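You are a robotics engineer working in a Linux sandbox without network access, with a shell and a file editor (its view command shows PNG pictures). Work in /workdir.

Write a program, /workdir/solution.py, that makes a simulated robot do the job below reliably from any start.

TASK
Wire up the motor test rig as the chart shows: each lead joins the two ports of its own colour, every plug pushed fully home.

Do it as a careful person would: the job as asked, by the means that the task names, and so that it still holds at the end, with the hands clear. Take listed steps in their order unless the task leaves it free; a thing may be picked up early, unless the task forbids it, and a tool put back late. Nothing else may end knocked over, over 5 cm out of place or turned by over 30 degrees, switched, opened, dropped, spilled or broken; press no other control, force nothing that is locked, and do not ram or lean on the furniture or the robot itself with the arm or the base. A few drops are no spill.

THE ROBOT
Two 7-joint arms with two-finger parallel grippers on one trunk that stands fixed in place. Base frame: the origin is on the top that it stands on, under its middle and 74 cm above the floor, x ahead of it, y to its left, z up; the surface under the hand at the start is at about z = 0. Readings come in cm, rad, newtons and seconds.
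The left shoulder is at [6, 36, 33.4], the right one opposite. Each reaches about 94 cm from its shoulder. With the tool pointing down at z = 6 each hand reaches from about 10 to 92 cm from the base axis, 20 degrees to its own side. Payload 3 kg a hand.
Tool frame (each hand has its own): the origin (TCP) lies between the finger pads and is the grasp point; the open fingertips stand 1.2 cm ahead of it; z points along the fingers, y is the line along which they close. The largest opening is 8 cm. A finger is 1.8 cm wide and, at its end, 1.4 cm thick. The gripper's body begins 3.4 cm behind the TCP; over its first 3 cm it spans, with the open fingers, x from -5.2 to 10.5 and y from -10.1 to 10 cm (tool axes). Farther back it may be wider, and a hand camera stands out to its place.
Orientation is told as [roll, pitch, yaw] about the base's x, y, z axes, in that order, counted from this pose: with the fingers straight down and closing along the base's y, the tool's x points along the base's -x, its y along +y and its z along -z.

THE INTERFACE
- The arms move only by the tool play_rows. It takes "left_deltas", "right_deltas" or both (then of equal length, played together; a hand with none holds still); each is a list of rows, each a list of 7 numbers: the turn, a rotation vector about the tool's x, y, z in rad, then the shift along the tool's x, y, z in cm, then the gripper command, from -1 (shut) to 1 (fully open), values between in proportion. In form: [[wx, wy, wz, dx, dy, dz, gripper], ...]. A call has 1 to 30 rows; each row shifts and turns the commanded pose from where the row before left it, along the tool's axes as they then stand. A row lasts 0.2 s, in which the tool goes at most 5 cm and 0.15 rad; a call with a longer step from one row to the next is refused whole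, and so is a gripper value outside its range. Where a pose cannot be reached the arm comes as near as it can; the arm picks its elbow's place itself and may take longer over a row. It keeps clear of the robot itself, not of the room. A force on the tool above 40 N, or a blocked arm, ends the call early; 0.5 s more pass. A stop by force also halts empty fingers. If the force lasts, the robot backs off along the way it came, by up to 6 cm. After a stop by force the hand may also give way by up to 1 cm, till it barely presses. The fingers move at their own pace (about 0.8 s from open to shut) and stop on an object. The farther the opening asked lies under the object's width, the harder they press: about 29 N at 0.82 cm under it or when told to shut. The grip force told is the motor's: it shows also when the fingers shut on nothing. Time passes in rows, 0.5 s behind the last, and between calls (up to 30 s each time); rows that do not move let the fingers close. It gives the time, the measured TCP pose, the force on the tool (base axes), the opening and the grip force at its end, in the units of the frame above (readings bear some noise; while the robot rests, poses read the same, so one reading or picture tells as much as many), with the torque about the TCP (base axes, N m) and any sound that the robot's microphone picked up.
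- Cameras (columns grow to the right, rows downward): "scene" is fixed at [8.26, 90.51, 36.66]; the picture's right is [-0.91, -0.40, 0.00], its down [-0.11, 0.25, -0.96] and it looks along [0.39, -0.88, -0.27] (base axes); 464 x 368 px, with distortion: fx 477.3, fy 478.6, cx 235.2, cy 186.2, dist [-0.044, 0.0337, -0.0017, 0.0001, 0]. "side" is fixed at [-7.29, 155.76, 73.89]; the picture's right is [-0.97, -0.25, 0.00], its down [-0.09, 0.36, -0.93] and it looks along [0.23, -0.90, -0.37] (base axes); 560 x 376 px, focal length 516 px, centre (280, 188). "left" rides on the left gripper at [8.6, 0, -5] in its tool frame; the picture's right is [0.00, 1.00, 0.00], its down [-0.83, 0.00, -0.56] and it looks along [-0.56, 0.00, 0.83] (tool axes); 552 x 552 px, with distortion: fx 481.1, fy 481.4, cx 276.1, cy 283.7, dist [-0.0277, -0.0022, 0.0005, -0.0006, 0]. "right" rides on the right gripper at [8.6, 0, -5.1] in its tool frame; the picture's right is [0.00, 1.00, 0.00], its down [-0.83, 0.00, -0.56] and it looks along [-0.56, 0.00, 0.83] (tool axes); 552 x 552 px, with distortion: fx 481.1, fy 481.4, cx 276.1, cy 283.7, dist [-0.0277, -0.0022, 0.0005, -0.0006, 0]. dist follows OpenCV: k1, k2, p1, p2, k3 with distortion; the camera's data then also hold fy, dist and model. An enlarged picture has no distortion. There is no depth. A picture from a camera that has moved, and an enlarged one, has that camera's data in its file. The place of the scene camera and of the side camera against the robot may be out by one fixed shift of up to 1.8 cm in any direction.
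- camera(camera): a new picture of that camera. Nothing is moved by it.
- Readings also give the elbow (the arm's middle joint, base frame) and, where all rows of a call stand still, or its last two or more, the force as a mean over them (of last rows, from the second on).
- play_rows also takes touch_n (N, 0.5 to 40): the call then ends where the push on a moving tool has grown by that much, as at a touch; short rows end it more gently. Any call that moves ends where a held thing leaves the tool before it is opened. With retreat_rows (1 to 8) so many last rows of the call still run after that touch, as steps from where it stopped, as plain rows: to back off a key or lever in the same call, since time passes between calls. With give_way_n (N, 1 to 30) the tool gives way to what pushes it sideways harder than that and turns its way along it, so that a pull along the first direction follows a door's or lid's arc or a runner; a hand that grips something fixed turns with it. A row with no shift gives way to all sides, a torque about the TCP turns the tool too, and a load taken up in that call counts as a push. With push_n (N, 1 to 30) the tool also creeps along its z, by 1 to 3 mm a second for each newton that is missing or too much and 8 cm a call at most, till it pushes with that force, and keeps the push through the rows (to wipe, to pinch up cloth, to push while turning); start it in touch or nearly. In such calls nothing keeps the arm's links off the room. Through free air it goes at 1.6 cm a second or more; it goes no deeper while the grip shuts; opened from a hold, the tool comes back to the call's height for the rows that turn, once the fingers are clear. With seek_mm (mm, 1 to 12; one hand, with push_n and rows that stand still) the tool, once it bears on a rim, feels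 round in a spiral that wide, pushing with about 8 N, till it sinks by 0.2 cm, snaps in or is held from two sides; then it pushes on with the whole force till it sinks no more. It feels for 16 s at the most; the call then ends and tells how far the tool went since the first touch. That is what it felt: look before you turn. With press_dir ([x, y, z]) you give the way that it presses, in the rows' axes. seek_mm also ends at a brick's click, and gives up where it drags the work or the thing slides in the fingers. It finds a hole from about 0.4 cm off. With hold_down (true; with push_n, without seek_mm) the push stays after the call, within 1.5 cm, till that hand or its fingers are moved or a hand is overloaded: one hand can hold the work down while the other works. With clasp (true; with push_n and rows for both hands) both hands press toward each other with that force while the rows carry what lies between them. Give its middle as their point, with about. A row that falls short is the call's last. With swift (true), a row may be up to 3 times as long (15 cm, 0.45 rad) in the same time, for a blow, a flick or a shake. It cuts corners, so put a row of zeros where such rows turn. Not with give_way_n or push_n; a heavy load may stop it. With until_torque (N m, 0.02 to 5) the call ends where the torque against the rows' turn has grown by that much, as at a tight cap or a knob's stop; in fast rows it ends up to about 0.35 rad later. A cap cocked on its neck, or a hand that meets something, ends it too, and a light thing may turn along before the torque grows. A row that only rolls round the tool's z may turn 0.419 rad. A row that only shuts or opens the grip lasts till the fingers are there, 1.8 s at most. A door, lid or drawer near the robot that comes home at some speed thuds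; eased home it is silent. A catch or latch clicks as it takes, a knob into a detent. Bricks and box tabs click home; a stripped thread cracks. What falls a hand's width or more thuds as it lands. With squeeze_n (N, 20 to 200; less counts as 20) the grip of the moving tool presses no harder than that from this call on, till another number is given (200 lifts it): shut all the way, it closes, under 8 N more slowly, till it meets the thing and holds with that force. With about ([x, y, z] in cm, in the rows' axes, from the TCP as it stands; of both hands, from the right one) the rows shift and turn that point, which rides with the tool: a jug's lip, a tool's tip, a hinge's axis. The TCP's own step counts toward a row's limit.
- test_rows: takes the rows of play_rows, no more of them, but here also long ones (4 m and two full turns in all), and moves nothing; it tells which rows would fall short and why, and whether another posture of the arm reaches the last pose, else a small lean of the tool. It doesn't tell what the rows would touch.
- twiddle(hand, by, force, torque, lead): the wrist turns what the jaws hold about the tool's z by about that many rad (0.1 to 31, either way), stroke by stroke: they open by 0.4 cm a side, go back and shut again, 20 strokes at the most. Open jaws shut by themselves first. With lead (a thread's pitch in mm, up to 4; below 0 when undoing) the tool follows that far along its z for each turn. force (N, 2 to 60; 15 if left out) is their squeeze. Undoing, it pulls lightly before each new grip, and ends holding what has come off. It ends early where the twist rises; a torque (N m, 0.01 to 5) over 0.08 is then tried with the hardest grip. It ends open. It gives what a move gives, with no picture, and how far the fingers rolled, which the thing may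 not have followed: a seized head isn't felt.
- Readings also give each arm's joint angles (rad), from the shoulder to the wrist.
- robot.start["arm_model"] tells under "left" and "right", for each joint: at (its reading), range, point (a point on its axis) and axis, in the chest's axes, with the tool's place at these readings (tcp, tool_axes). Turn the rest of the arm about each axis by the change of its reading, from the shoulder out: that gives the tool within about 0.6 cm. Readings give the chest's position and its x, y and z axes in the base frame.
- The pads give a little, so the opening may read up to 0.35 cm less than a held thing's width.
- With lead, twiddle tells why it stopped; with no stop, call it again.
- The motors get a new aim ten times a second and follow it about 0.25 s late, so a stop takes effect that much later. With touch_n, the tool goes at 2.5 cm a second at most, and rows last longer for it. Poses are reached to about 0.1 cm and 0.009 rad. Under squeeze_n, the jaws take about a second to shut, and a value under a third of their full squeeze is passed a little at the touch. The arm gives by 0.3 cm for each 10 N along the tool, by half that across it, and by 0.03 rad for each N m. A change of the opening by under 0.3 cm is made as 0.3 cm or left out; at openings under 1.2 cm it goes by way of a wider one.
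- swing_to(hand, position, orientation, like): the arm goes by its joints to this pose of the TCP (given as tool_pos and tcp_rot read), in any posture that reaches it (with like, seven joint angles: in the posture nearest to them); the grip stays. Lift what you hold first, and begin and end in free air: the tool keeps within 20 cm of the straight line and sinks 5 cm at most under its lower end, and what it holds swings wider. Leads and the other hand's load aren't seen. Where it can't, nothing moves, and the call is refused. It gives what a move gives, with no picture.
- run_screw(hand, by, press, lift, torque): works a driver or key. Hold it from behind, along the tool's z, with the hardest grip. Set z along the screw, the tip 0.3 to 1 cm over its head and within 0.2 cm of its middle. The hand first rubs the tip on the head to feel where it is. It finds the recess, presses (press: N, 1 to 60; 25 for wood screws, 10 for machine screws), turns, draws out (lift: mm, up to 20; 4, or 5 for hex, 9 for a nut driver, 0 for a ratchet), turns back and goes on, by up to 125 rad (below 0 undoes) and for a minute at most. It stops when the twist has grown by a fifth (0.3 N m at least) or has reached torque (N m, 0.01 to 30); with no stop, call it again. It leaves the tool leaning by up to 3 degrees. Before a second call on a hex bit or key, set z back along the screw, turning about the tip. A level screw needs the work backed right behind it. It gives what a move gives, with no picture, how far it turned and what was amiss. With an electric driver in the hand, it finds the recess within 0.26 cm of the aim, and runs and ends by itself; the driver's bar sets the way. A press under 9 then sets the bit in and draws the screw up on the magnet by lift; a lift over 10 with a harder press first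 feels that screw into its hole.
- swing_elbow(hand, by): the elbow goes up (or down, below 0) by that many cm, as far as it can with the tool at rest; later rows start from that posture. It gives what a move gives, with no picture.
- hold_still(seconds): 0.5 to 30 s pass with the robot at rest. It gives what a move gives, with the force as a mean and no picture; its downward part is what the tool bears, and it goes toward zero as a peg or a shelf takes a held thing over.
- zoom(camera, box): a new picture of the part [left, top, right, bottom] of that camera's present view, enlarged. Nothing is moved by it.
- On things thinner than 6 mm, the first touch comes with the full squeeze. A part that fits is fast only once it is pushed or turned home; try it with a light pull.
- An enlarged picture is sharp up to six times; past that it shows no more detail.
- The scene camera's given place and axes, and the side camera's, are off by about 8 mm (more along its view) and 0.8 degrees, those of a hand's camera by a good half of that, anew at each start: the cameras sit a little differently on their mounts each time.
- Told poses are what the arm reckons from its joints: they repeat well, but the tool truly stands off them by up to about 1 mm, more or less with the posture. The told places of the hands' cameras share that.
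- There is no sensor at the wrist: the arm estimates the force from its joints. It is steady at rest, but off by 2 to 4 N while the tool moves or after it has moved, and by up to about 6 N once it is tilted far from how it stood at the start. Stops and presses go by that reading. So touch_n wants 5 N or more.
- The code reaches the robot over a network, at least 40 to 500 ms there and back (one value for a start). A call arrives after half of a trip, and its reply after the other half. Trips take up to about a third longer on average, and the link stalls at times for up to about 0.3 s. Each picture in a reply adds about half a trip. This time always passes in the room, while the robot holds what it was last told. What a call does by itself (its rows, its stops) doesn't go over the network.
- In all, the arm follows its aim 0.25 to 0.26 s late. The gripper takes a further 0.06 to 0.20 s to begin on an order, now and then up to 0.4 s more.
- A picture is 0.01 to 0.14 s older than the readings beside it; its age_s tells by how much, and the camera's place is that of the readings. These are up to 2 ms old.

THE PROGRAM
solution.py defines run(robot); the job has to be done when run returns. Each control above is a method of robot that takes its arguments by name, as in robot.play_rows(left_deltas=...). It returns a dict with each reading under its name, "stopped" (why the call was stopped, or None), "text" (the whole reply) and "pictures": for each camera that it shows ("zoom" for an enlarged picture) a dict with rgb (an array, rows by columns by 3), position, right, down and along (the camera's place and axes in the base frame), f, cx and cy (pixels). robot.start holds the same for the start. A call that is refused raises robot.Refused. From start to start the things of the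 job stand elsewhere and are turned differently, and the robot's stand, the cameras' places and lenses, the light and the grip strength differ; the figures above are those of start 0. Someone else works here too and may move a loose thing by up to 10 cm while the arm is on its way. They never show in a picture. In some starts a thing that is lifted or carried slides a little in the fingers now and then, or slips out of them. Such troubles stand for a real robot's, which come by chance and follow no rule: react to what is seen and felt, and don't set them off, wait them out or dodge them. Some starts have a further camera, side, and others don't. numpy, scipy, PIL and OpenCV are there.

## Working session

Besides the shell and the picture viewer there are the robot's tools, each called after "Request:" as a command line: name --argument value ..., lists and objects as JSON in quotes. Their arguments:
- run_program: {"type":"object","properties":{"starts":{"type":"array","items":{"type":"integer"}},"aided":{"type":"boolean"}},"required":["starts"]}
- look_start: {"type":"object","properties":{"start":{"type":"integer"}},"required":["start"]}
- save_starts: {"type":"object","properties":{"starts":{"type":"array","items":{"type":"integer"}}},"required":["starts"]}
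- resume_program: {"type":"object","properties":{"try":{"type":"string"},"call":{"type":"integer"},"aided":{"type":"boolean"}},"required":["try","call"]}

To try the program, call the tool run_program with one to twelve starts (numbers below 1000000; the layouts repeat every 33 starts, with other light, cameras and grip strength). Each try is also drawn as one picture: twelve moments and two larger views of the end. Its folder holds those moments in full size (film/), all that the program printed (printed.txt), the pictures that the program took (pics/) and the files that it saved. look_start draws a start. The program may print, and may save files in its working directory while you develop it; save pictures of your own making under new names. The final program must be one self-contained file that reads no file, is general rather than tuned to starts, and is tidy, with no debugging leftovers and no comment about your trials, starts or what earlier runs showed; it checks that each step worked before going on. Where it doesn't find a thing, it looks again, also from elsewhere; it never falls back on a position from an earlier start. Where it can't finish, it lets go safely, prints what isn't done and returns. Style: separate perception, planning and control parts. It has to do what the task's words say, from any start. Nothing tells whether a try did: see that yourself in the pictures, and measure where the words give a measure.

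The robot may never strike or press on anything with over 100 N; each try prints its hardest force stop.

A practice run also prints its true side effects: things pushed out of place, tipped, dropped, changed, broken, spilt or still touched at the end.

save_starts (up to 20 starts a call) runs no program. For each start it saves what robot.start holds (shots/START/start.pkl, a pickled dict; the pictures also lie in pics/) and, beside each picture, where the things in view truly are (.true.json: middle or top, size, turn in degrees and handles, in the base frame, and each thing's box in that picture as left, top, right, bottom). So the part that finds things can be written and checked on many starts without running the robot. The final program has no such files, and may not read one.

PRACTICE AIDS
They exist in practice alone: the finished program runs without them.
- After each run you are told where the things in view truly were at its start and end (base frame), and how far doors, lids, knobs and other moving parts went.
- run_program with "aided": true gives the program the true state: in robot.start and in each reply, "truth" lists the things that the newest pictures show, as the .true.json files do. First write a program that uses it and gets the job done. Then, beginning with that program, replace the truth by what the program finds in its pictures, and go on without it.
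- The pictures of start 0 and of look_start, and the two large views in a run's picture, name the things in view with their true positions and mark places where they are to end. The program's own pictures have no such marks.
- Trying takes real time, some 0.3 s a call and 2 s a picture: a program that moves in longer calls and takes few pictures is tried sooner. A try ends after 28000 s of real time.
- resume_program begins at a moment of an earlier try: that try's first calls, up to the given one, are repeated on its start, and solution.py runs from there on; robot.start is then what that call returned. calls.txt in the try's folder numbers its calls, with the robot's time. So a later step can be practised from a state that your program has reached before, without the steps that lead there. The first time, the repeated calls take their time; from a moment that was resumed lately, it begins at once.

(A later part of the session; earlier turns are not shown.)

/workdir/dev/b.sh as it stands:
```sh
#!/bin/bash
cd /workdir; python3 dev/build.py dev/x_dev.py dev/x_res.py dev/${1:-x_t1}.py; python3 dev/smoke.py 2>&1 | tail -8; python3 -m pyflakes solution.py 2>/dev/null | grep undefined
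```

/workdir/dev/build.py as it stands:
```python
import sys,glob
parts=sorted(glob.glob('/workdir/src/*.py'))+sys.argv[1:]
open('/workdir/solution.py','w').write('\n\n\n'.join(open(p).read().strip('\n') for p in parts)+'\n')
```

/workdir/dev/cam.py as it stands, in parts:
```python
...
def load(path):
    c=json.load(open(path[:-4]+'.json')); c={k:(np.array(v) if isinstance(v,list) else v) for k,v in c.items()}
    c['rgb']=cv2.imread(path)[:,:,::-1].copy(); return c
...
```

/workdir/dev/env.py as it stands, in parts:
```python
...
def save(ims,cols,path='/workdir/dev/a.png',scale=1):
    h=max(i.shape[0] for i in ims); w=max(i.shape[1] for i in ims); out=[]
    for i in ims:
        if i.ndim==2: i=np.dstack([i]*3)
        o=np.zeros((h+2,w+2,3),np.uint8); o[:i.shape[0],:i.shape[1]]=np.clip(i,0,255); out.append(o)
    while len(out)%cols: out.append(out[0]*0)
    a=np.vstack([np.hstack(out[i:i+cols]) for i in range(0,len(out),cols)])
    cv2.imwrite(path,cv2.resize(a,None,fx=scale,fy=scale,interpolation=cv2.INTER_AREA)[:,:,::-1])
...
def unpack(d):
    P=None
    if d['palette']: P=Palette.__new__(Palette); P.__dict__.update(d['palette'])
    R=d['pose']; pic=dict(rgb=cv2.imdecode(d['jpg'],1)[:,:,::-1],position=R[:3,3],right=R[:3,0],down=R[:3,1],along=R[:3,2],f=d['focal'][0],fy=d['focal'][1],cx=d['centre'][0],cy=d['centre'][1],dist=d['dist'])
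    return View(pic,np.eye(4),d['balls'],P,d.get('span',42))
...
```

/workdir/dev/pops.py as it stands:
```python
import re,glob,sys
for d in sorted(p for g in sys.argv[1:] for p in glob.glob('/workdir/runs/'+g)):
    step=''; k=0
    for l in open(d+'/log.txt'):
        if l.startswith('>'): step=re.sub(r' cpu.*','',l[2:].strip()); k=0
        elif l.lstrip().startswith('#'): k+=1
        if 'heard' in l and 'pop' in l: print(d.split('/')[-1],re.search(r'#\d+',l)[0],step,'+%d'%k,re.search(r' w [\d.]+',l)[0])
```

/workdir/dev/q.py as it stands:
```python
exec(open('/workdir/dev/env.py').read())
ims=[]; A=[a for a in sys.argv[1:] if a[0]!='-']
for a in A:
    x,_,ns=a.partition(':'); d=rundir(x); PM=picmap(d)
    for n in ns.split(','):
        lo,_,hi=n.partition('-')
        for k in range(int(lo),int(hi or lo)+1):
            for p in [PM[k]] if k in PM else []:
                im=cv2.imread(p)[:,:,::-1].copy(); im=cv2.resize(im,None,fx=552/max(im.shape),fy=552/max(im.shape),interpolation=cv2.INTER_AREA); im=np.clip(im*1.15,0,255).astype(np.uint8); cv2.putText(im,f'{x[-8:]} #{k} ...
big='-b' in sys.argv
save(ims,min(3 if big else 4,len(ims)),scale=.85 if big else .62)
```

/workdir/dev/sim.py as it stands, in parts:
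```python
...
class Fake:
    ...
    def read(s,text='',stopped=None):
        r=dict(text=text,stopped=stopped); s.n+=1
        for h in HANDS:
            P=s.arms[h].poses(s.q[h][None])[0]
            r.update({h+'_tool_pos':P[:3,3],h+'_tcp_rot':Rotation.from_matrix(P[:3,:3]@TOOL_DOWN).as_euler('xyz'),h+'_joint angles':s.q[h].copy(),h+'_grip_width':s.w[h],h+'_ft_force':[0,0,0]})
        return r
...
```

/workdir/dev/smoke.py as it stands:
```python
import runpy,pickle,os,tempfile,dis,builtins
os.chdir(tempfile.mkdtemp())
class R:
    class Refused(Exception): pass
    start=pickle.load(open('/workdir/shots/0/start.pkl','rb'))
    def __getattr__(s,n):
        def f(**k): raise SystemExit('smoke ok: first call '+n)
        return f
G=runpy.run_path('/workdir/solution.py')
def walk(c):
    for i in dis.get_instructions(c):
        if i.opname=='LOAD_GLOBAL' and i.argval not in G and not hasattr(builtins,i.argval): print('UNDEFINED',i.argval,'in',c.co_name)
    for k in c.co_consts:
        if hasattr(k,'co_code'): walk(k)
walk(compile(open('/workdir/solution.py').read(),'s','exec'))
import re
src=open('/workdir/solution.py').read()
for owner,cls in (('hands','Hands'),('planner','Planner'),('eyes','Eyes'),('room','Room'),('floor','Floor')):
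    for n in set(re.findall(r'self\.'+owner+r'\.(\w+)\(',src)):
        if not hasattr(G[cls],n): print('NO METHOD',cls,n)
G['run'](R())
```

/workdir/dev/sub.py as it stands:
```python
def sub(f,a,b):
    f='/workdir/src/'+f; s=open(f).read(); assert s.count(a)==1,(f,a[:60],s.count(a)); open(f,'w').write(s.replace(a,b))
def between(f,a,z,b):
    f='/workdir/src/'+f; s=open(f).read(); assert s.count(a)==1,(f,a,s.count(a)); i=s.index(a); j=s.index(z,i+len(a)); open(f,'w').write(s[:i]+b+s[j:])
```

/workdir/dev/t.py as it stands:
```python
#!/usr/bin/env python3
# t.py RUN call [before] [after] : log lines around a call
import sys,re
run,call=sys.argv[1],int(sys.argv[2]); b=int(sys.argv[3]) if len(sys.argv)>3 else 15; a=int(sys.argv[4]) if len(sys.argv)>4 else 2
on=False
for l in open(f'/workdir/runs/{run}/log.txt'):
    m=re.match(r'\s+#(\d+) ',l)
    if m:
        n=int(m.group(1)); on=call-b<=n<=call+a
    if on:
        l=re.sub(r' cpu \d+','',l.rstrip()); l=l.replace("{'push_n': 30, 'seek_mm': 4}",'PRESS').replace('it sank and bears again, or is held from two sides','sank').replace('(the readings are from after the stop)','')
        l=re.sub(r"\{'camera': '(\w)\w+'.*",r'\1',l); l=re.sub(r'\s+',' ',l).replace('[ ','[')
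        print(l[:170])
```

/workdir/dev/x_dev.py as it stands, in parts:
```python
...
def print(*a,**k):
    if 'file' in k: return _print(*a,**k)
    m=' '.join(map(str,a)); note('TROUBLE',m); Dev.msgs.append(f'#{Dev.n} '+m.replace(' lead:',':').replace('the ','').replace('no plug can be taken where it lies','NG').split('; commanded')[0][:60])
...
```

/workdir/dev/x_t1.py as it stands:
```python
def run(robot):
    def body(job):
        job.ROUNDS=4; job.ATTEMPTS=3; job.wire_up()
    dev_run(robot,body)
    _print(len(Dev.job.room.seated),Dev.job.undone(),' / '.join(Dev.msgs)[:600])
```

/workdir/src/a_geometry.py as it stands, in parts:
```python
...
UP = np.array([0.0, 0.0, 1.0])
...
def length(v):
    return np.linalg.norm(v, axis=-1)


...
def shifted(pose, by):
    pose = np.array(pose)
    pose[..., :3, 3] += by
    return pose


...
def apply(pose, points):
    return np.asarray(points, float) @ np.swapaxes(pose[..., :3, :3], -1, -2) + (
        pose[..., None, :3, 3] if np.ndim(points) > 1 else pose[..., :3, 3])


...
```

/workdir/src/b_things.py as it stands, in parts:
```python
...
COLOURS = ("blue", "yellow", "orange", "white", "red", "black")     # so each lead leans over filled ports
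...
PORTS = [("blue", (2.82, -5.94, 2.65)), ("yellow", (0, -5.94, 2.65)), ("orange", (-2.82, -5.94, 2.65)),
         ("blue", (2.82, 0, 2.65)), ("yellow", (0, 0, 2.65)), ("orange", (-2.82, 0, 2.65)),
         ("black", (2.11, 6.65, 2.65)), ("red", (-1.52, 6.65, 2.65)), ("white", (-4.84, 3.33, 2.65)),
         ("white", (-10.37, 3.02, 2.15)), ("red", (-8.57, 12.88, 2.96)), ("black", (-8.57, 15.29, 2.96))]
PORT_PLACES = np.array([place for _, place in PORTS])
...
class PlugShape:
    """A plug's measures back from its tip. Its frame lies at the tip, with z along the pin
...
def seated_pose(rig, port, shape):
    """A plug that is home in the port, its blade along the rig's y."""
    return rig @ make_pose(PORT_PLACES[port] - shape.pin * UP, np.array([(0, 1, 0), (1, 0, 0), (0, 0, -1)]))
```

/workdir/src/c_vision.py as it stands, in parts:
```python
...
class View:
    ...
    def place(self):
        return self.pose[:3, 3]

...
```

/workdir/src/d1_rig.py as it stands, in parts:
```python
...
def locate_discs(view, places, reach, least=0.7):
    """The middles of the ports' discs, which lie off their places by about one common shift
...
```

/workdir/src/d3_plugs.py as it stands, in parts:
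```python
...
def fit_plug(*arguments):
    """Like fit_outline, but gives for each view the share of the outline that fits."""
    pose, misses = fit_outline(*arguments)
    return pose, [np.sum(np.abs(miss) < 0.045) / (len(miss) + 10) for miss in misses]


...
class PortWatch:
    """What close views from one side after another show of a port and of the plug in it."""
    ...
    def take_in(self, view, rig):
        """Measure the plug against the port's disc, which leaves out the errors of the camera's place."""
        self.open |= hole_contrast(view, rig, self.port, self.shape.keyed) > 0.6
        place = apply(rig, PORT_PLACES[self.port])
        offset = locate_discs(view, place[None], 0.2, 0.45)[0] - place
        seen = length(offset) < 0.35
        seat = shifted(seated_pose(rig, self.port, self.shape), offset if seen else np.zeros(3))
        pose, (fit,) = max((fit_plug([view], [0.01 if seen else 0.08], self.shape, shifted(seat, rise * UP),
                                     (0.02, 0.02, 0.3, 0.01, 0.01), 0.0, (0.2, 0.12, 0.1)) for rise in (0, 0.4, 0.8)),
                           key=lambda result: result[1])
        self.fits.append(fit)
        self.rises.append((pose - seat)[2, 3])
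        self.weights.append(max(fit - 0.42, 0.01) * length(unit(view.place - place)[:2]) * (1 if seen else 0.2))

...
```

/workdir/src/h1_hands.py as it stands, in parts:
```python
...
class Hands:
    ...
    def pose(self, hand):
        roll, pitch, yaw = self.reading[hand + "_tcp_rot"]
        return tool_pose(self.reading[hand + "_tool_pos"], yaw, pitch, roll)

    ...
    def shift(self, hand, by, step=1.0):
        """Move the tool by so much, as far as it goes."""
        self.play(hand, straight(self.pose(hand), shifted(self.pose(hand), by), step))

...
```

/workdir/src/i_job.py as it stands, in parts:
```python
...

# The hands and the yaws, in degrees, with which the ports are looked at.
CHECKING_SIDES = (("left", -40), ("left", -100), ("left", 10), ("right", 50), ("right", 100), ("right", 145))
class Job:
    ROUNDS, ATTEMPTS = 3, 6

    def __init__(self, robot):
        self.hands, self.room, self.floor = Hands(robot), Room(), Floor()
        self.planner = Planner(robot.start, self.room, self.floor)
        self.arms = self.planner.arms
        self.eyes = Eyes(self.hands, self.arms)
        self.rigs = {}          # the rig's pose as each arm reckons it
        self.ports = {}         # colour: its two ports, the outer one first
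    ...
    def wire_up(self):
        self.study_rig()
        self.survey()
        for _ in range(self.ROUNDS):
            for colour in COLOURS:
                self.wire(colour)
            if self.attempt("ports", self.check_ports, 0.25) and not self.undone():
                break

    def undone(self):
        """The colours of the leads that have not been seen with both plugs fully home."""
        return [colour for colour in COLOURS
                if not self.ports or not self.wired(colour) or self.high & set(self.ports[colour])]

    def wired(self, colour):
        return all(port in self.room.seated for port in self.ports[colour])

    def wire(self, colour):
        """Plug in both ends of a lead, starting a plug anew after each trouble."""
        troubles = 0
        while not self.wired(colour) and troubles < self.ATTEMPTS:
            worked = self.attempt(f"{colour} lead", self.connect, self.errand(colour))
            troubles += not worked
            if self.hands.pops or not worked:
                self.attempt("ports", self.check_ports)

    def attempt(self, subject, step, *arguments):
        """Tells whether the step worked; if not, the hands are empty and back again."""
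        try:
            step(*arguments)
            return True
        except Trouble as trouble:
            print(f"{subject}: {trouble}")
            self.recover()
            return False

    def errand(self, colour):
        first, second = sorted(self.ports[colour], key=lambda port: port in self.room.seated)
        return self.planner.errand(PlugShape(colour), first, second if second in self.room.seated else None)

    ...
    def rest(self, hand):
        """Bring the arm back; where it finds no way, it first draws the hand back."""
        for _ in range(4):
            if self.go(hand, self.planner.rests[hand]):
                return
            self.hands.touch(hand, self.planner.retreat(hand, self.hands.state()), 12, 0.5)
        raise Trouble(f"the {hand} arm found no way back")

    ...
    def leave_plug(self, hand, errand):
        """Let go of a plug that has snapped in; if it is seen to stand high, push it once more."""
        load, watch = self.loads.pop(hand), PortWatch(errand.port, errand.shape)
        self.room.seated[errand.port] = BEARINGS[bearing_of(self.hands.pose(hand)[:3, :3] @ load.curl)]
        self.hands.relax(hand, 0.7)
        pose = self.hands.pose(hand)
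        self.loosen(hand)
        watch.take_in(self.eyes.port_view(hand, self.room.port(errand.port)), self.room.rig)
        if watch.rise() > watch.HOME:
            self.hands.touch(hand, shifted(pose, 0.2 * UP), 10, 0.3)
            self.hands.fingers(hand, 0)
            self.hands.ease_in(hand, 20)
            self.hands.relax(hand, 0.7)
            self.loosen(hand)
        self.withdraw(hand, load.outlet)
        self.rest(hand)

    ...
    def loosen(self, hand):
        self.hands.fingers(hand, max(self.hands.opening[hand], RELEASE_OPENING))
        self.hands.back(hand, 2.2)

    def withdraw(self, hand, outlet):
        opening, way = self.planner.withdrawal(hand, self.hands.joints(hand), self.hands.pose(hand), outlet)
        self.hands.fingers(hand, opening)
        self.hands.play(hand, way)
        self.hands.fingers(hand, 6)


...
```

```bash
cd /workdir; cat > dev/zv.py <<'E'
exec(open('/workdir/dev/env.py').read())
import multiprocessing
def one(a):
    port,z=a; v=unpack(z); sh=PlugShape(PORTS[port][0]); rig=z['rig']; place=apply(rig,PORT_PLACES[port])
    off=locate_discs(v,place[None],0.2,0.45)[0]-place; seen=length(off)<.35
    seat=shifted(seated_pose(rig,port,sh),off if seen else np.zeros(3)); out=[]
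    for rise in (0,.4,.8):
        pose,(fit,)=fit_plug([v],[0.01 if seen else .08],sh,shifted(seat,rise*UP),(0.02,0.02,0.3,0.01,0.01),0.0,(0.2,0.12,0.1)); out+=[(pose-seat)[2,3],fit]
    return [port,z['true'][0]-.2*(port==8)-.2*(port==9),z['who']=='leave_plug',seen]+out
Z=[(p,z) for d in sorted(glob.glob('/workdir/runs/'+sys.argv[1])) for p,z in pickle.load(open(d+'/zooms.pkl','rb')) if z['true'] and not z['open'] and p not in(8,9)]
with multiprocessing.Pool(2) as P: A=np.array(P.map(one,Z,20),float)
np.save('/tmp/zv.npy',A)
E
OMP_NUM_THREADS=1 python3 dev/zv.py '076_*'; python3 - <<'E'
import numpy as np
A=np.load('/tmp/zv.npy'); t=A[:,1]; R=A[:,4::2]; F=A[:,5::2]
print(len(A),'raised',(t>.15).sum())
for b in (0,.02,.04,.07,.1,1):
    k=(F+[b,0,0]).argmax(1); r=R[np.arange(len(A)),k]
    print(b,'false hi (t=0): leave %.3f all %.3f'%((r>.1)[(abs(t)<.05)&(A[:,2]>0)].mean(),(r>.1)[abs(t)<.05].mean()),'missed (t>=.2) %.3f'%(r<.1)[t>.15].mean(),'t=.1 hi %.2f'%(r>.1)[(t>.05)&(t<.15)].mean())
E
```

```text
1606 raised 27
0 false hi (t=0): leave 0.154 all 0.118 missed (t>=.2) 0.148 t=.1 hi 0.26
0.02 false hi (t=0): leave 0.089 all 0.075 missed (t>=.2) 0.333 t=.1 hi 0.20
0.04 false hi (t=0): leave 0.049 all 0.049 missed (t>=.2) 0.407 t=.1 hi 0.14
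0.07 false hi (t=0): leave 0.041 all 0.037 missed (t>=.2) 0.519 t=.1 hi 0.10
0.1 false hi (t=0): leave 0.024 all 0.031 missed (t>=.2) 0.593 t=.1 hi 0.08
1 false hi (t=0): leave 0.024 all 0.028 missed (t>=.2) 0.593 t=.1 hi 0.08
```

```bash
cd /workdir; python3 - <<'E'
exec(open('dev/sub.py').read())
between('i_job.py','''        for _ in range(self.ROUNDS):
            for colour in COLOURS:''','''    def undone(self):''','''        for _ in range(self.ROUNDS):
            self.wire_leads()
            if self.attempt("ports", self.check_ports, 0.25) and not self.undone():
                break

''')
between('i_job.py','''    def wire(self, colour):''','''    def attempt(self''','''    def wire_leads(self):
        """Bring one plug after another home, always of the first lead that lacks one and has attempts left."""
        attempts = dict.fromkeys(COLOURS, self.ATTEMPTS)
        while due := [colour for colour in COLOURS if attempts[colour] and not self.wired(colour)]:
            attempts[due[0]] -= 1
            if not self.attempt(f"{due[0]} lead", self.connect, self.errand(due[0])) or self.hands.pops:
                self.attempt("ports", self.check_ports)

''')
sub('i_job.py','''            self.loosen(hand)
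        self.withdraw(hand, load.outlet)
        self.rest(hand)
''','''            self.loosen(hand)
        clear = self.room.port(errand.port)[2] + OVER_CABLES
        self.hands.shift(hand, max(clear - self.hands.pose(hand)[2, 3], 0.1) * UP)
        self.withdraw(hand, load.outlet)
        self.rest(hand)
''')
sub('i_job.py','''# The hands and the yaws''','''OVER_CABLES = 6.0       # with the tool so high over a port, its pads do not get under the leads nearby

# The hands and the yaws''')
sub('i_job.py','ROUNDS, ATTEMPTS = 3, 6','ROUNDS, ATTEMPTS = 5, 6')
sub('d3_plugs.py','self.shape.keyed) > 0.6','self.shape.keyed) > 0.38')
s=open('dev/x_t1.py').read().replace('job.ROUNDS=4; job.ATTEMPTS=3','job.ROUNDS=4; job.ATTEMPTS=5'); open('dev/x_t1.py','w').write(s)
E
python3 dev/t.py 076_start60 216 14 3 | cut -c1-170; python3 dev/t.py 076_start60 264 8 1 | cut -c1-170;python3 dev/t.py 076_start68 272 8 1 | cut -c1-170; python3 dev/q.py 076_start60:212,217-219,260,265 076_start68:268,273
```

```text
 #202 zoom r
 #203 zoom r
 #204 t374 swin r [44.28 -16.16 20.35] [16 8 72] w 8.0 F [-1. -1. -0.]
 #205 t376 swin r [47.64 -13.43 17.6 ] [0 0 149] w 8.0 F [1. -2. 2.]
 #206 zoom r
 fit 15 rest yellow [42.41 -10.95 1.69] slope -38 moved [0.8 0.12 0.38] [-0.62 -0.15] roll 0 fit 0.89 | err [0.11 0.05 0.09] 52
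 no useful pick; picks: 0 state 0
 #207 t380 swin r [43.91 -6.63 17.59] [0 0 122] w 8.0 F [1. -2. 1.]
 #208 zoom r
 fit 16 rest yellow [40.37 -2.31 2.25] slope 26 moved [1.09 -0.64 0.28] [0.43 -0.14] roll 3 fit 0.33
> rearrange yellow>4 .
> pinch_up yellow>4 . .
 #209 t384 swin r [36.94 -37. 43.99] [0 0 90] w 8.0 F [1. -0. 1.]
 #210 t385 play l [36.99 37.02 44.04] [0 0 -90] w 3.52 F [-1. 1. 1.]
 #211 t388 swin l [40.8 -1.52 15.01] [-7 13 162] w 3.52 F [-1. 2. 2.]
 #212 t389 swin l [41.82 -8.4 8.01] [-3 14 145] w 3.52 F [-2. 1. 2.]
 #213 t390 swin l [42.07 -9.74 6.43] [-2 14 142] w 3.52 F [-2. -0. 4.]
 #214 t391 swin l [42.23 -11.02 4.82] [0 15 140] w 3.52 F [-2. 2. 4.]
 #215 t392 play l [42.53 -11.28 3.19] [0 15 140] w 3.22 F [-2. -0. 2.]
 #216 t394 play l [42.87 -11.48 2.33] [0 16 140] w 3.2 F [-4. 4. 12.] {'touch_n': 12}
TROUBLE yellow lead: something is in the fingers' way
 SNAP recover
 #217 camera l
 #218 camera r
 #219 zoom s
> recover
> set_down left
 #256 zoom r
 fit 18 rest yellow [42.95 -5.03 1.07] slope 0 moved [0.52 0.25 0.03] [-0. 0.01] roll 0 fit 0.37
> rearrange yellow>4 .
> pinch_up yellow>4 . .
 #257 t444 play r [47.15 -0.66 17.14] [0 0 -137] w 3.47 F [0. -2. -1.]
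 #258 t447 swin r [46.1 -4.02 14.33] [1 0 148] w 3.47 F [0. 0. -0.]
 #259 t449 swin r [45.15 -6.41 11.35] [1 1 85] w 3.47 F [1. -1. 2.]
 #260 t452 swin r [44.19 -8.49 7.97] [0 1 22] w 3.47 F [1. -1. 1.]
 #261 t454 swin r [43.52 -9.48 5.53] [0 0 -18] w 3.47 F [-0. 0. 1.]
 #262 t455 play r [43.5 -9.54 3.91] [0 0 -18] w 3.17 F [0. 1. 1.]
 #263 t457 play r [43.5 -9.43 2.56] [0 0 -18] w 3.17 F [1. -4. 4.] {'touch_n': 12}
 #264 t458 play r [43.49 -9.43 2.56] [0 0 -18] w 0.0 F [1. -4. 4.]
TROUBLE yellow lead: the grasp missed
 SNAP recover
 #265 camera r
 #264 camera r
 #265 zoom r
 #266 t402 swin r [37.89 -10.62 17.11] [0 0 -26] w 8.01 F [0. -0. -0.]
 #267 zoom r
 fit 18 rest yellow [43.11 -13.54 0.64] slope -16 moved [0.17 0.01 0.09] [-0.28 0.02] roll 0 fit 0.92 | err [0.11 0.06 -0.16] 73
 no useful pick; picks: 0 state 0
> rearrange yellow>4 .
> pinch_up yellow>4 . .
 #268 t405 play r [37.88 -10.63 17.1 ] [0 0 -26] w 3.53 F [-0. 0. -1.]
 #269 t407 swin r [44.58 -11.2 5.09] [0 15 18] w 3.53 F [0. 1. 0.]
 #270 t408 play r [44.19 -11.42 3.47] [0 15 18] w 3.25 F [0. 0. 0.]
 #271 t410 play r [43.8 -11.51 2.18] [0 15 18] w 3.25 F [2. -1. 1.] {'touch_n': 12}
 #272 t411 play r [43.82 -11.49 2.23] [0 15 18] w 0.0 F [3. -1. 1.]
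TROUBLE yellow lead: the grasp missed
 SNAP recover
 #273 camera r
```

View /workdir/dev/a.png

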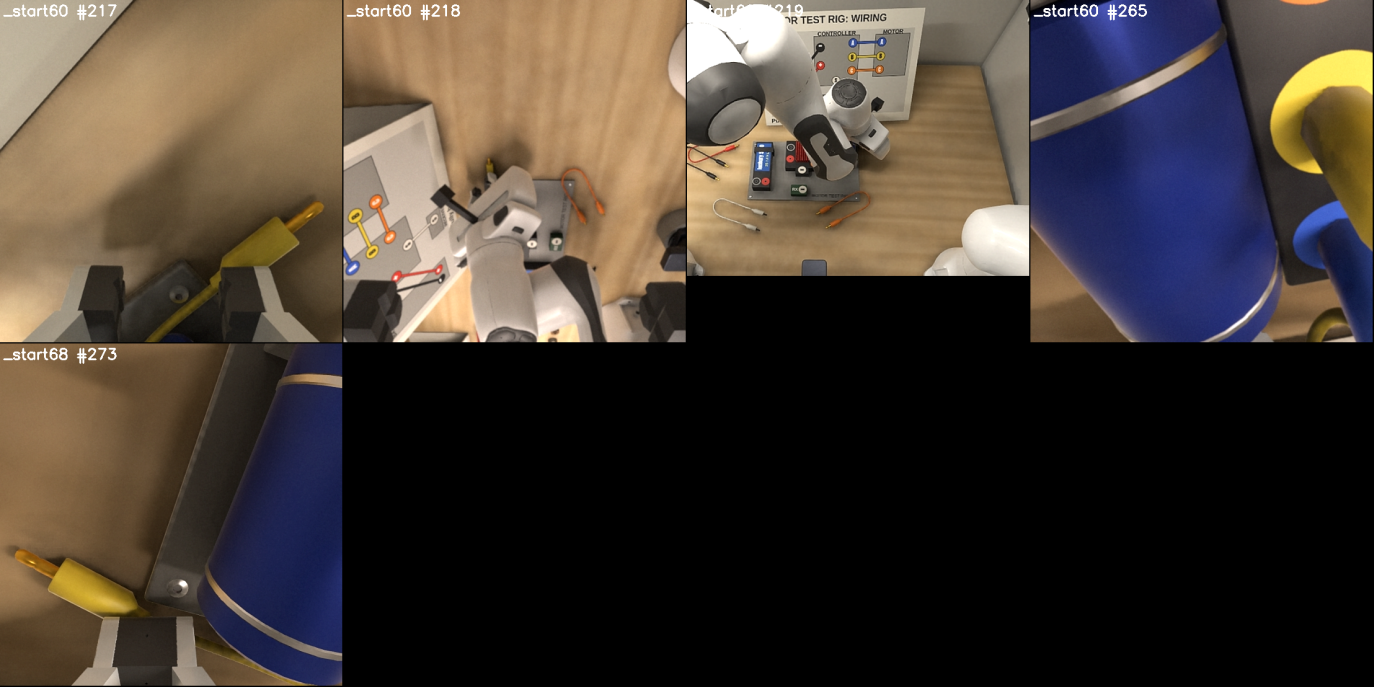

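```bash
cd /workdir; dev/b.sh; cp -r src dev/bak/src_077
```

```text
smoke ok: first call play_rows
```

Request:
run_program --starts '[70,71,73,74,75,76,77,78,79,80]' --aided true

```text
start 70: the program ran to its end; ended at 2043 s after 1296 calls; force stops 1, the hardest at 55 N; side effects: none; picture: runs/077_start70/film.png
truly, at the start (base frame, cm): red lead middle [39.4, 29.4, 0.3]; red plug middle [40.5, 21.6, 0.6], turned -153.0 degrees; red plug middle [44.6, 23.4, 0.6], turned -153.0 degrees; black lead middle [31.4, 32.9, 0.3]; black plug middle [29.5, 25.1, 0.6], turned -176.0 degrees; black plug middle [33.9, 25.3, 0.6], turned -175.0 degrees; blue lead middle [55.3, -20.6, 0.3]; blue plug middle [50.1, -14.4, 0.6], turned -154.0 degrees; blue plug middle [54.1, -12.6, 0.6], turned -154.0 degrees; yellow lead middle [39.1, -27.3, 0.3]; yellow plug middle [33.7, -21.5, 0.6], turned -152.0 degrees; yellow plug middle [37.6, -19.5, 0.6], turned -152.0 degrees; orange lead middle [22.4, -19.0, 0.3]; orange plug middle [18.3, -12.2, 0.6], turned -163.0 degrees; orange plug middle [22.6, -11.1, 0.6], turned -163.0 degrees; white lead middle [18.7, 20.8, 0.3]
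truly, at the end (base frame, cm): red lead middle [35.2, 9.2, 6.4]; red plug middle [36.2, 6.9, 3.7], turned -121.0 degrees; red plug middle [29.2, 13.1, 4.0], turned -90.0 degrees; black lead middle [34.2, 11.5, 9.8]; black plug middle [39.8, 6.9, 3.7], turned 16.0 degrees; black plug middle [29.2, 15.5, 4.0], turned 135.0 degrees; blue lead middle [43.2, -1.9, 8.8]; blue plug middle [40.5, -5.6, 3.7], turned 43.0 degrees; blue plug middle [40.5, 0.3, 3.7], turned 165.0 degrees; yellow lead middle [39.4, 0.1, 7.4]; yellow plug middle [37.7, -5.6, 3.7], turned 14.0 degrees; yellow plug middle [37.7, 0.3, 3.7], turned 164.0 degrees; orange lead middle [35.9, 0.1, 5.7]; orange plug middle [34.9, -5.6, 3.7], turned -1.0 degrees; orange plug middle [34.9, 0.3, 3.7], turned 104.0 degrees; white lead middle [28.7, 4.0, 7.5]
12 [] #115 blue: something is in fingers' way / #154 blue: something is in fingers' way / #201 blue: left hand did not get there (stopped in row 4 (left ha / #659 white: plug did not snap in / #738 white: NG / #803 white: NG

start 71: the program ran to its end; ended at 1630 s after 1081 calls; force stops 9, the hardest at 40 N; side effects: none; picture: runs/077_start71/film.png
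truly, at the start (base frame, cm): red lead middle [40.8, 29.5, 0.3]; red plug middle [40.0, 21.6, 0.6], turned -167.0 degrees; red plug middle [44.4, 22.4, 0.6], turned -167.0 degrees; black lead middle [33.8, 30.1, 0.3]; black plug middle [31.2, 22.5, 0.6], turned 179.0 degrees; black plug middle [35.6, 22.3, 0.6], turned 180.0 degrees; blue lead middle [43.0, -29.9, 0.3]; blue plug middle [39.7, -22.6, 0.6], turned -169.0 degrees; blue plug middle [44.0, -22.0, 0.6], turned -170.0 degrees; yellow lead middle [22.6, -19.9, 0.3]; yellow plug middle [18.4, -12.9, 0.6], turned -174.0 degrees; yellow plug middle [22.8, -12.9, 0.6], turned -177.0 degrees; orange lead middle [20.5, -32.0, 0.3]; orange plug middle [20.1, -24.1, 0.6], turned 170.0 degrees; orange plug middle [24.4, -25.1, 0.6], turned -178.0 degrees; white lead middle [24.6, 18.2, 0.3]
truly, at the end (base frame, cm): red lead middle [34.6, 6.7, 6.2]; red plug middle [29.2, 8.1, 4.0], turned -91.0 degrees; red plug middle [36.2, 1.9, 3.8], turned 49.0 degrees; black lead middle [35.5, 7.6, 9.4]; black plug middle [39.8, 1.9, 3.8], turned 2.0 degrees; black plug middle [29.2, 10.5, 4.0], turned 118.0 degrees; blue lead middle [43.5, -7.5, 9.3]; blue plug middle [40.5, -10.6, 3.7], turned 14.0 degrees; blue plug middle [40.5, -4.7, 3.7], turned 121.0 degrees; yellow lead middle [39.7, -5.7, 9.0]; yellow plug middle [37.7, -10.6, 3.7], turned 29.0 degrees; yellow plug middle [37.7, -4.7, 3.7], turned 179.0 degrees; orange lead middle [37.3, -8.6, 9.3]; orange plug middle [34.9, -4.7, 3.7], turned -136.0 degrees; orange plug middle [34.9, -10.6, 3.7], turned 51.0 degrees; white lead middle [30.9, -2.9, 7.3]
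12 [] #353 orange: something is in fingers' way / #394 orange: something is in fingers' way / #446 orange: NG / #629 white: left arm found no way back / #681 white: grasp missed / #733 white: NG

start 73: the program ran to its end; ended at 1402 s after 891 calls; force stops 0; side effects: none; picture: runs/077_start73/film.png
truly, at the start (base frame, cm): red lead middle [50.6, 29.7, 0.3]; red plug middle [47.3, 22.4, 0.6], turned 174.0 degrees; red plug middle [51.7, 21.8, 0.6], turned 174.0 degrees; black lead middle [37.5, 31.8, 0.3]; black plug middle [34.2, 24.5, 0.6], turned 173.0 degrees; black plug middle [38.6, 23.9, 0.6], turned 174.0 degrees; blue lead middle [45.0, -23.1, 0.3]; blue plug middle [40.0, -16.8, 0.6], turned -155.0 degrees; blue plug middle [44.1, -15.1, 0.6], turned -156.0 degrees; yellow lead middle [33.3, -23.1, 0.3]; yellow plug middle [30.1, -15.8, 0.6], turned -170.0 degrees; yellow plug middle [34.4, -15.2, 0.6], turned -170.0 degrees; orange lead middle [18.4, -15.7, 0.3]; orange plug middle [19.2, -7.8, 0.6], turned 160.0 degrees; orange plug middle [23.3, -9.4, 0.6], turned 160.0 degrees; white lead middle [19.6, 20.2, 0.3]
truly, at the end (base frame, cm): red lead middle [34.6, 12.0, 5.7]; red plug middle [29.2, 13.1, 4.1], turned -85.0 degrees; red plug middle [36.2, 7.0, 3.7], turned 90.0 degrees; black lead middle [36.3, 10.3, 5.3]; black plug middle [39.8, 6.9, 3.7], turned -166.0 degrees; black plug middle [29.2, 15.5, 4.0], turned 13.0 degrees; blue lead middle [43.6, -2.4, 9.5]; blue plug middle [40.5, -5.6, 3.7], turned -91.0 degrees; blue plug middle [40.5, 0.3, 3.7], turned 137.0 degrees; yellow lead middle [39.2, 0.0, 6.6]; yellow plug middle [37.7, -5.6, 3.7], turned 15.0 degrees; yellow plug middle [37.7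, 0.3, 3.7], turned 148.0 degrees; orange lead middle [36.1, -0.2, 6.2]; orange plug middle [34.9, -5.6, 3.7], turned 0.0 degrees; orange plug middle [34.9, 0.3, 3.7], turned 88.0 degrees; white lead middle [31.4, 5.3, 7.0]
12 []

start 74: the program ran to its end; ended at 1153 s after 760 calls; force stops 0; side effects: none; picture: runs/077_start74/film.png
truly, at the start (base frame, cm): red lead middle [44.4, 34.8, 0.3]; red plug middle [40.0, 28.1, 0.6], turned 165.0 degrees; red plug middle [44.2, 26.8, 0.6], turned 165.0 degrees; black lead middle [32.8, 34.2, 0.3]; black plug middle [31.6, 26.3, 0.6], turned -171.0 degrees; black plug middle [36.0, 26.9, 0.6], turned -170.0 degrees; blue lead middle [50.8, -24.6, 0.3]; blue plug middle [44.7, -19.3, 0.6], turned -144.0 degrees; blue plug middle [48.4, -16.9, 0.6], turned -145.0 degrees; yellow lead middle [35.7, -29.1, 0.3]; yellow plug middle [31.1, -22.6, 0.6], turned -159.0 degrees; yellow plug middle [35.3, -21.1, 0.6], turned -159.0 degrees; orange lead middle [23.7, -19.5, 0.3]; orange plug middle [17.4, -14.5, 0.6], turned -143.0 degrees; orange plug middle [21.0, -12.0, 0.6], turned -143.0 degrees; white lead middle [25.6, 26.9, 0.3]
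truly, at the end (base frame, cm): red lead middle [34.7, 11.8, 9.2]; red plug middle [29.2, 13.1, 4.0], turned -76.0 degrees; red plug middle [36.2, 6.9, 3.7], turned 63.0 degrees; black lead middle [35.6, 12.7, 8.4]; black plug middle [39.8, 6.9, 3.7], turned -8.0 degrees; black plug middle [29.2, 15.5, 4.0], turned 93.0 degrees; blue lead middle [43.5, -2.3, 7.5]; blue plug middle [40.5, -5.6, 3.7], turned 29.0 degrees; blue plug middle [40.5, 0.3, 3.7], turned 109.0 degrees; yellow lead middle [38.7, -0.1, 5.8]; yellow plug middle [37.7, -5.6, 3.7], turned 16.0 degrees; yellow plug middle [37.7, 0.3, 3.7], turned 92.0 degrees; orange lead middle [37.9, -2.9, 8.5]; orange plug middle [34.9, 0.3, 3.7], turned -108.0 degrees; orange plug middle [34.9, -5.6, 3.7], turned 136.0 degrees; white lead middle [30.2, 6.4, 8.7]
12 []

start 75: the program ran to its end; ended at 2346 s after 1640 calls; force stops 2, the hardest at 40 N; side effects: none; picture: runs/077_start75/film.png
truly, at the start (base frame, cm): red lead middle [45.2, 30.4, 0.3]; red plug middle [40.6, 24.0, 0.6], turned 163.0 degrees; red plug middle [44.7, 22.5, 0.6], turned 163.0 degrees; black lead middle [33.8, 32.9, 0.3]; black plug middle [30.5, 25.6, 0.6], turned 173.0 degrees; black plug middle [34.8, 25.0, 0.6], turned 174.0 degrees; blue lead middle [41.8, -29.0, 0.3]; blue plug middle [42.9, -21.6, 0.6], turned 156.0 degrees; blue plug middle [45.2, -21.8, 0.6], turned 171.0 degrees; yellow lead middle [34.9, -26.1, 0.3]; yellow plug middle [32.1, -18.4, 0.6], turned -170.0 degrees; yellow plug middle [36.6, -18.6, 0.6], turned -174.0 degrees; orange lead middle [20.7, -20.9, 0.3]; orange plug middle [16.7, -14.0, 0.6], turned -165.0 degrees; orange plug middle [21.0, -12.9, 0.6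], turned -165.0 degrees; white lead middle [18.2, 20.9, 0.3]
truly, at the end (base frame, cm): red lead middle [34.4, 10.7, 5.8]; red plug middle [29.2, 13.1, 4.0], turned -93.0 degrees; red plug middle [36.2, 6.9, 3.7], turned 90.0 degrees; black lead middle [34.9, 12.5, 8.5]; black plug middle [39.8, 6.9, 3.8], turned -31.0 degrees; black plug middle [29.2, 15.5, 4.0], turned 134.0 degrees; blue lead middle [39.2, -3.1, 7.1]; blue plug middle [40.5, -5.6, 3.7], turned -91.0 degrees; blue plug middle [40.5, 0.3, 3.7], turned 137.0 degrees; yellow lead middle [40.7, -4.0, 6.0]; yellow plug middle [37.7, -5.6, 3.7], turned -51.0 degrees; yellow plug middle [37.7, 0.3, 3.7], turned 106.0 degrees; orange lead middle [35.9, -3.6, 8.6]; orange plug middle [34.9, 0.3, 3.7], turned 76.0 degrees; orange plug middle [34.9, -5.6, 3.7], turned 179.0 degrees; white lead middle [30.6, 6.6, 6.6]
12 [] #64 blue: something is in fingers' way / #109 blue: something is in fingers' way / #170 blue: NG / #294 blue: right hand did not get there (out of reach) / #581 orange: plug sits badly in fingers / #632 orange: grasp missed / #695 orange: NG / #738 orange: left hand did not get there (stopped in row 2 (right / #1262 blue: grasp missed / #1379 blue: a plug is out of its port again / #1379 orange: a plug is out of its port again / #1517 orange: NG

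start 76: the program ran to its end; ended at 1902 s after 1230 calls; force stops 1, the hardest at 40 N; side effects: none; picture: runs/077_start76/film.png
truly, at the start (base frame, cm): red lead middle [38.2, 34.6, 0.3]; red plug middle [40.5, 27.0, 0.6], turned -144.0 degrees; red plug middle [44.2, 29.4, 0.6], turned -145.0 degrees; black lead middle [19.1, 22.2, 0.3]; black plug middle [19.7, 14.2, 0.6], turned -158.0 degrees; black plug middle [23.8, 15.7, 0.6], turned -158.0 degrees; blue lead middle [42.5, -26.6, 0.3]; blue plug middle [45.1, -19.0, 0.6], turned 179.0 degrees; yellow lead middle [34.0, -24.4, 0.3]; yellow plug middle [30.5, -17.3, 0.6], turned -168.0 degrees; yellow plug middle [34.8, -16.5, 0.6], turned -168.0 degrees; orange lead middle [13.9, -19.7, 0.3]; orange plug middle [14.5, -11.8, 0.6], turned 162.0 degrees; orange plug middle [18.6, -13.3, 0.6], turned 162.0 degrees; white lead middle [35.2, 27.8, 0.3]; white plug middle [34.7, 20.1, 0.6], turned -151.0 degrees
truly, at the end (base frame, cm): red lead middle [33.6, 12.4, 5.4]; red plug middle [29.2, 13.1, 4.0], turned 165.0 degrees; red plug middle [36.2, 6.9, 3.7], turned 89.0 degrees; black lead middle [33.3, 10.2, 7.9]; black plug middle [39.8, 6.9, 3.7], turned 60.0 degrees; black plug middle [29.2, 15.5, 4.0], turned 13.0 degrees; blue lead middle [44.1, -2.0, 8.8]; blue plug middle [40.5, -5.6, 3.7], turned -120.0 degrees; blue plug middle [40.5, 0.3, 3.7], turned 122.0 degrees; yellow lead middle [40.9, -1.2, 8.4]; yellow plug middle [37.7, -5.6, 3.7], turned -89.0 degrees; yellow plug middle [37.7, 0.3, 3.7], turned 118.0 degrees; orange lead middle [38.1, -2.0, 7.4]; orange plug middle [34.9, 0.3, 3.7], turned -103.0 degrees; orange plug middle [34.9, -5.6, 3.7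], turned 135.0 degrees; white lead middle [32.2, 0.9, 6.8]
12 [] #125 blue: NG / #483 white: something is in fingers' way / #534 white: something is in fingers' way / #583 white: grasp missed / #775 white: plug did not snap in

start 77: the program ran to its end; ended at 1903 s after 1300 calls; force stops 3, the hardest at 40 N; side effects: none; picture: runs/077_start77/film.png
truly, at the start (base frame, cm): red lead middle [43.9, 33.7, 0.3]; red plug middle [42.1, 25.9, 0.6], turned -175.0 degrees; red plug middle [46.4, 26.2, 0.6], turned -175.0 degrees; black lead middle [33.4, 31.5, 0.3]; black plug middle [30.4, 24.1, 0.6], turned 175.0 degrees; black plug middle [34.7, 23.6, 0.6], turned 176.0 degrees; blue lead middle [44.9, -23.5, 0.3]; yellow lead middle [30.2, -24.3, 0.3]; yellow plug middle [30.9, -16.4, 0.6], turned 160.0 degrees; yellow plug middle [35.0, -18.0, 0.6], turned 160.0 degrees; orange lead middle [16.2, -17.0, 0.3]; orange plug middle [14.9, -9.1, 0.6], turned 176.0 degrees; orange plug middle [19.2, -9.6, 0.6], turned 176.0 degrees; white lead middle [17.9, 19.7, 0.3]; white plug middle [12.6, 14.0, 0.6], turned -156.0 degrees; white plug middle [16.5, 12.0, 0.6], turned 170.0 degrees
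truly, at the end (base frame, cm): red lead middle [31.3, 11.0, 7.0]; red plug middle [29.2, 13.1, 4.0], turned 72.0 degrees; red plug middle [36.2, 6.9, 3.7], turned 70.0 degrees; black lead middle [34.4, 10.3, 7.5]; black plug middle [39.8, 6.9, 3.7], turned -166.0 degrees; black plug middle [29.2, 15.5, 4.0], turned 3.0 degrees; blue lead middle [43.2, -2.4, 10.0]; blue plug middle [40.5, -5.6, 3.7], turned -59.0 degrees; blue plug middle [40.5, 0.3, 3.7], turned 118.0 degrees; yellow lead middle [40.4, -3.4, 9.3]; yellow plug middle [37.7, 0.3, 3.7], turned -180.0 degrees; yellow plug middle [37.7, -5.6, 3.7], turned 91.0 degrees; orange lead middle [34.5, -3.9, 7.7]; orange plug middle [34.9, 0.3, 3.7], turned -46.0 degrees; orange plug middle [34.9, -5.6, 3.7], turned 46.0 degrees; white lead middle [32.7, 2.7, 5.6]
12 [] #348 orange: plug sits badly in fingers / #695 white: plug sits badly in fingers / #757 white: plug sits badly in fingers / #820 white: NG / #1149 red: a plug is out of its port again / #1167 red: right hand did not get there (stopped in row 2 (right h

start 78: the program ran to its end; ended at 1320 s after 842 calls; force stops 6, the hardest at 40 N; side effects: none; picture: runs/077_start78/film.png
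truly, at the start (base frame, cm): red lead middle [41.2, 33.6, 0.3]; red plug middle [40.0, 25.7, 0.6], turned -171.0 degrees; red plug middle [44.3, 26.3, 0.6], turned -171.0 degrees; black lead middle [35.8, 28.8, 0.3]; black plug middle [31.4, 22.1, 0.6], turned 165.0 degrees; black plug middle [35.6, 20.8, 0.6], turned 165.0 degrees; blue lead middle [40.9, -24.8, 0.3]; blue plug middle [39.2, -16.9, 0.6], turned 179.0 degrees; blue plug middle [43.6, -17.2, 0.6], turned 178.0 degrees; yellow lead middle [32.5, -26.0, 0.3]; yellow plug middle [31.3, -18.1, 0.6], turned 175.0 degrees; yellow plug middle [35.6, -18.6, 0.6], turned 175.0 degrees; orange lead middle [19.7, -16.9, 0.3]; orange plug middle [19.5, -9.0, 0.6], turned 167.0 degrees; orange plug middle [23.7, -10.1, 0.6], turned 167.0 degrees; white lead middle [14.8, 18.1, 0.3]
truly, at the end (base frame, cm): red lead middle [34.7, 11.7, 8.8]; red plug middle [29.2, 13.1, 4.0], turned -76.0 degrees; red plug middle [36.2, 6.9, 3.7], turned 134.0 degrees; black lead middle [35.2, 13.5, 8.9]; black plug middle [29.2, 15.5, 4.0], turned 164.0 degrees; black plug middle [39.8, 6.9, 3.7], turned 138.0 degrees; blue lead middle [43.9, -1.6, 7.3]; blue plug middle [40.5, -5.6, 3.7], turned -35.0 degrees; blue plug middle [40.5, 0.3, 3.7], turned 135.0 degrees; yellow lead middle [41.0, -1.2, 8.2]; yellow plug middle [37.7, -5.6, 3.7], turned -86.0 degrees; yellow plug middle [37.7, 0.3, 3.8], turned 134.0 degrees; orange lead middle [36.0, -0.2, 6.3]; orange plug middle [34.9, -5.6, 3.7], turned 15.0 degrees; orange plug middle [34.9, 0.3, 3.7], turned 165.0 degrees; white lead middle [30.9, 0.4, 7.8]
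12 []

start 79: the program ran to its end; ended at 1525 s after 962 calls; force stops 1, the hardest at 40 N; side effects: none; picture: runs/077_start79/film.png
truly, at the start (base frame, cm): red lead middle [43.9, 34.7, 0.3]; red plug middle [39.3, 28.2, 0.6], turned 163.0 degrees; red plug middle [43.4, 26.8, 0.6], turned 162.0 degrees; black lead middle [34.6, 28.2, 0.3]; black plug middle [32.5, 20.5, 0.6], turned -178.0 degrees; black plug middle [36.9, 20.6, 0.6], turned -177.0 degrees; blue lead middle [42.8, -29.5, 0.3]; blue plug middle [40.3, -22.0, 0.6], turned -176.0 degrees; blue plug middle [44.8, -21.8, 0.6], turned 95.0 degrees; yellow lead middle [43.6, -23.2, 0.3]; yellow plug middle [45.5, -15.5, 0.6], turned -176.0 degrees; orange lead middle [25.0, -26.3, 0.3]; orange plug middle [21.2, -19.3, 0.6], turned -166.0 degrees; orange plug middle [25.5, -18.4, 0.6], turned -166.0 degrees; white lead middle [11.1, 18.6, 0.3]; white plug middle [9.6, 11.0, 0.6], turned -124.0 degrees
truly, at the end (base frame, cm): red lead middle [34.5, 11.5, 9.6]; red plug middle [29.2, 13.1, 4.1], turned -56.0 degrees; red plug middle [36.2, 6.9, 3.7], turned 60.0 degrees; black lead middle [34.0, 10.3, 7.0]; black plug middle [39.8, 6.9, 3.7], turned 58.0 degrees; black plug middle [29.2, 15.5, 4.0], turned 1.0 degrees; blue lead middle [43.9, -1.5, 7.8]; blue plug middle [40.5, -5.6, 3.7], turned -56.0 degrees; blue plug middle [40.5, 0.3, 3.7], turned 135.0 degrees; yellow lead middle [40.8, -2.2, 8.0]; yellow plug middle [37.7, 0.3, 3.7], turned -89.0 degrees; yellow plug middle [37.7, -5.6, 3.7], turned 155.0 degrees; orange lead middle [37.9, -2.5, 8.3]; orange plug middle [34.9, 0.3, 3.7], turned -133.0 degrees; orange plug middle [34.9, -5.6, 3.7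], turned 125.0 degrees; white lead middle [31.8, 0.6, 6.6]
12 [] #734 red: NG

start 80: the program ran to its end; ended at 1799 s after 1290 calls; force stops 0; side effects: none; picture: runs/077_start80/film.png
truly, at the start (base frame, cm): red lead middle [38.4, 34.8, 0.4]; red plug middle [40.5, 26.9, 0.6], turned -47.0 degrees; red plug middle [44.6, 29.8, 0.6], turned 45.0 degrees; black lead middle [37.0, 35.4, 0.5]; black plug middle [32.3, 28.8, 0.6], turned 153.0 degrees; black plug middle [36.2, 27.5, 0.6], turned 137.0 degrees; blue lead middle [41.6, -24.0, 0.3]; blue plug middle [38.9, -16.5, 0.6], turned -174.0 degrees; blue plug middle [43.3, -16.2, 0.6], turned -175.0 degrees; yellow lead middle [33.5, -27.0, 0.3]; yellow plug middle [30.0, -19.8, 0.6], turned -168.0 degrees; yellow plug middle [34.4, -19.0, 0.6], turned -168.0 degrees; orange lead middle [15.7, -18.0, 0.3]; orange plug middle [17.3, -10.2, 0.6], turned 154.0 degrees; orange plug middle [21.2, -12.3, 0.6], turned 154.0 degrees; white lead middle [15.2, 21.6, 0.3]
truly, at the end (base frame, cm): red lead middle [32.4, 11.4, 7.4]; red plug middle [29.2, 13.1, 4.0], turned -15.0 degrees; red plug middle [36.2, 6.9, 3.7], turned 149.0 degrees; black lead middle [36.4, 9.9, 6.5]; black plug middle [39.8, 6.9, 3.7], turned -84.0 degrees; black plug middle [29.2, 15.5, 4.0], turned -58.0 degrees; blue lead middle [43.2, -1.5, 9.7]; blue plug middle [40.5, -5.6, 3.7], turned -46.0 degrees; blue plug middle [40.5, 0.3, 3.8], turned -150.0 degrees; yellow lead middle [40.9, -1.8, 8.5]; yellow plug middle [37.7, -5.6, 3.7], turned 0.0 degrees; yellow plug middle [37.7, 0.3, 3.8], turned 151.0 degrees; orange lead middle [37.9, -2.8, 8.3]; orange plug middle [34.9, 0.3, 3.7], turned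 -135.0 degrees; orange plug middle [34.9, -5.6, 3.7], turned 151.0 degrees; white lead middle [32.5, 5.2, 5.6]
12 [] #721 red: a plug is out of its port again / #721 red: a plug stands 0.30 cm high / #810 red: a plug is out of its port again / #848 red: NG / #896 red: something is in fingers' way / #1214 red: a plug stands 0.20 cm high
```

```bash
cd /workdir; python3 dev/pops.py '077_*' | grep -v grasp_standing | cut -c1-100; cat > dev/zr.py <<'E'
# zr.py GLOB : rise at leaving vs. at the last check
exec(open('/workdir/dev/env.py').read())
import collections
rows=[]
for d in sorted(glob.glob('/workdir/runs/'+sys.argv[1])):
    Z=pickle.load(open(d+'/zooms.pkl','rb'))
    for port in range(12):
        z=[q for p,q in Z if p==port]; k=max([i for i,q in enumerate(z) if q['who']=='leave_plug'],default=None)
        if k is None: continue
        later=[q for q in z[k+1:] if not q['open']]
        if not later: continue
        later=[q for q in later if q['n']>later[-1]['n']-70]
        w=PortWatch(0,None); w.rises=[q['rise'] for q in later]; w.weights=[q['weight'] for q in later]
        rows.append((d[-2:],port,z[k]['rise'],(z[k]['true'] or [np.nan])[0],w.rise(),([t for q in later for t in q['true']] or [np.nan])[-1],len(later)))
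A=np.array([r[1:] for r in rows],float); A[np.isin(A[:,0],(8,9)),2]-=.2; A[np.isin(A[:,0],(8,9)),4]-=.2
print(len(A),'final measured pct',np.percentile(A[:,3],[5,25,50,75,90,95,99]).round(3))
for r,a in zip(rows,A):
    if a[3]>.06 or a[4]>.05: print(r[0],'p',r[1],'leave %.2f (%.1f) final %.2f (%.1f) n%d'%(a[1],a[2],a[3],a[4],a[5]))
E
python3 dev/zr.py '07[67]_*'
```

```text
077_start75 #1332 plug_in right blue>3 +3  w 1.13
077_start75 #1349 leave_plug right blue>3 +11  w 1.68
077_start77 #1115 plug_in right black>6 +1  w 1.03
077_start80 #666 hand_over left red>7 +12  w 2.99
077_start80 #738 leave_plug right red>7 +11  w 1.68
240 final measured pct [-0.05 -0.01 -0.    0.02  0.05  0.06  0.08]
61 p 3 leave -0.01 (0.1) final 0.08 (0.1) n3
62 p 3 leave 0.10 (0.1) final -0.03 (0.1) n4
63 p 2 leave 0.00 (-0.0) final 0.07 (0.0) n2
63 p 3 leave 0.07 (0.1) final 0.04 (0.1) n3
63 p 7 leave 0.09 (0.1) final 0.02 (0.1) n6
64 p 4 leave -0.01 (0.0) final 0.06 (0.0) n1
64 p 8 leave 0.02 (nan) final 0.06 (nan) n3
66 p 2 leave 0.05 (0.0) final 0.08 (-0.0) n2
66 p 4 leave 0.08 (0.1) final 0.08 (0.1) n2
67 p 4 leave -0.01 (0.0) final 0.08 (0.0) n6
68 p 3 leave 0.01 (0.1) final 0.05 (0.1) n6
68 p 4 leave 0.23 (0.2) final 0.08 (0.1) n5
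69 p 2 leave 0.05 (0.0) final 0.07 (0.0) n8
69 p 5 leave 0.01 (0.0) final 0.07 (0.0) n4
69 p 7 leave 0.18 (0.1) final 0.74 (nan) n2
69 p 8 leave 0.04 (nan) final 0.07 (nan) n3
69 p 10 leave 0.03 (0.0) final 0.94 (nan) n1
71 p 6 leave -0.00 (0.1) final 0.05 (0.1) n2
71 p 7 leave 0.01 (0.1) final 0.04 (0.1) n3
73 p 10 leave 0.01 (0.0) final 0.05 (0.1) n6
75 p 6 leave 0.03 (0.1) final -0.00 (0.1) n4
78 p 4 leave 0.01 (0.1) final 0.05 (0.1) n4
78 p 7 leave 0.03 (-0.0) final 0.06 (-0.0) n5
79 p 10 leave -0.01 (0.0) final 0.02 (0.1) n4
80 p 3 leave 0.01 (0.1) final 0.04 (0.1) n3
80 p 4 leave 0.03 (0.1) final 0.04 (0.1) n4
```

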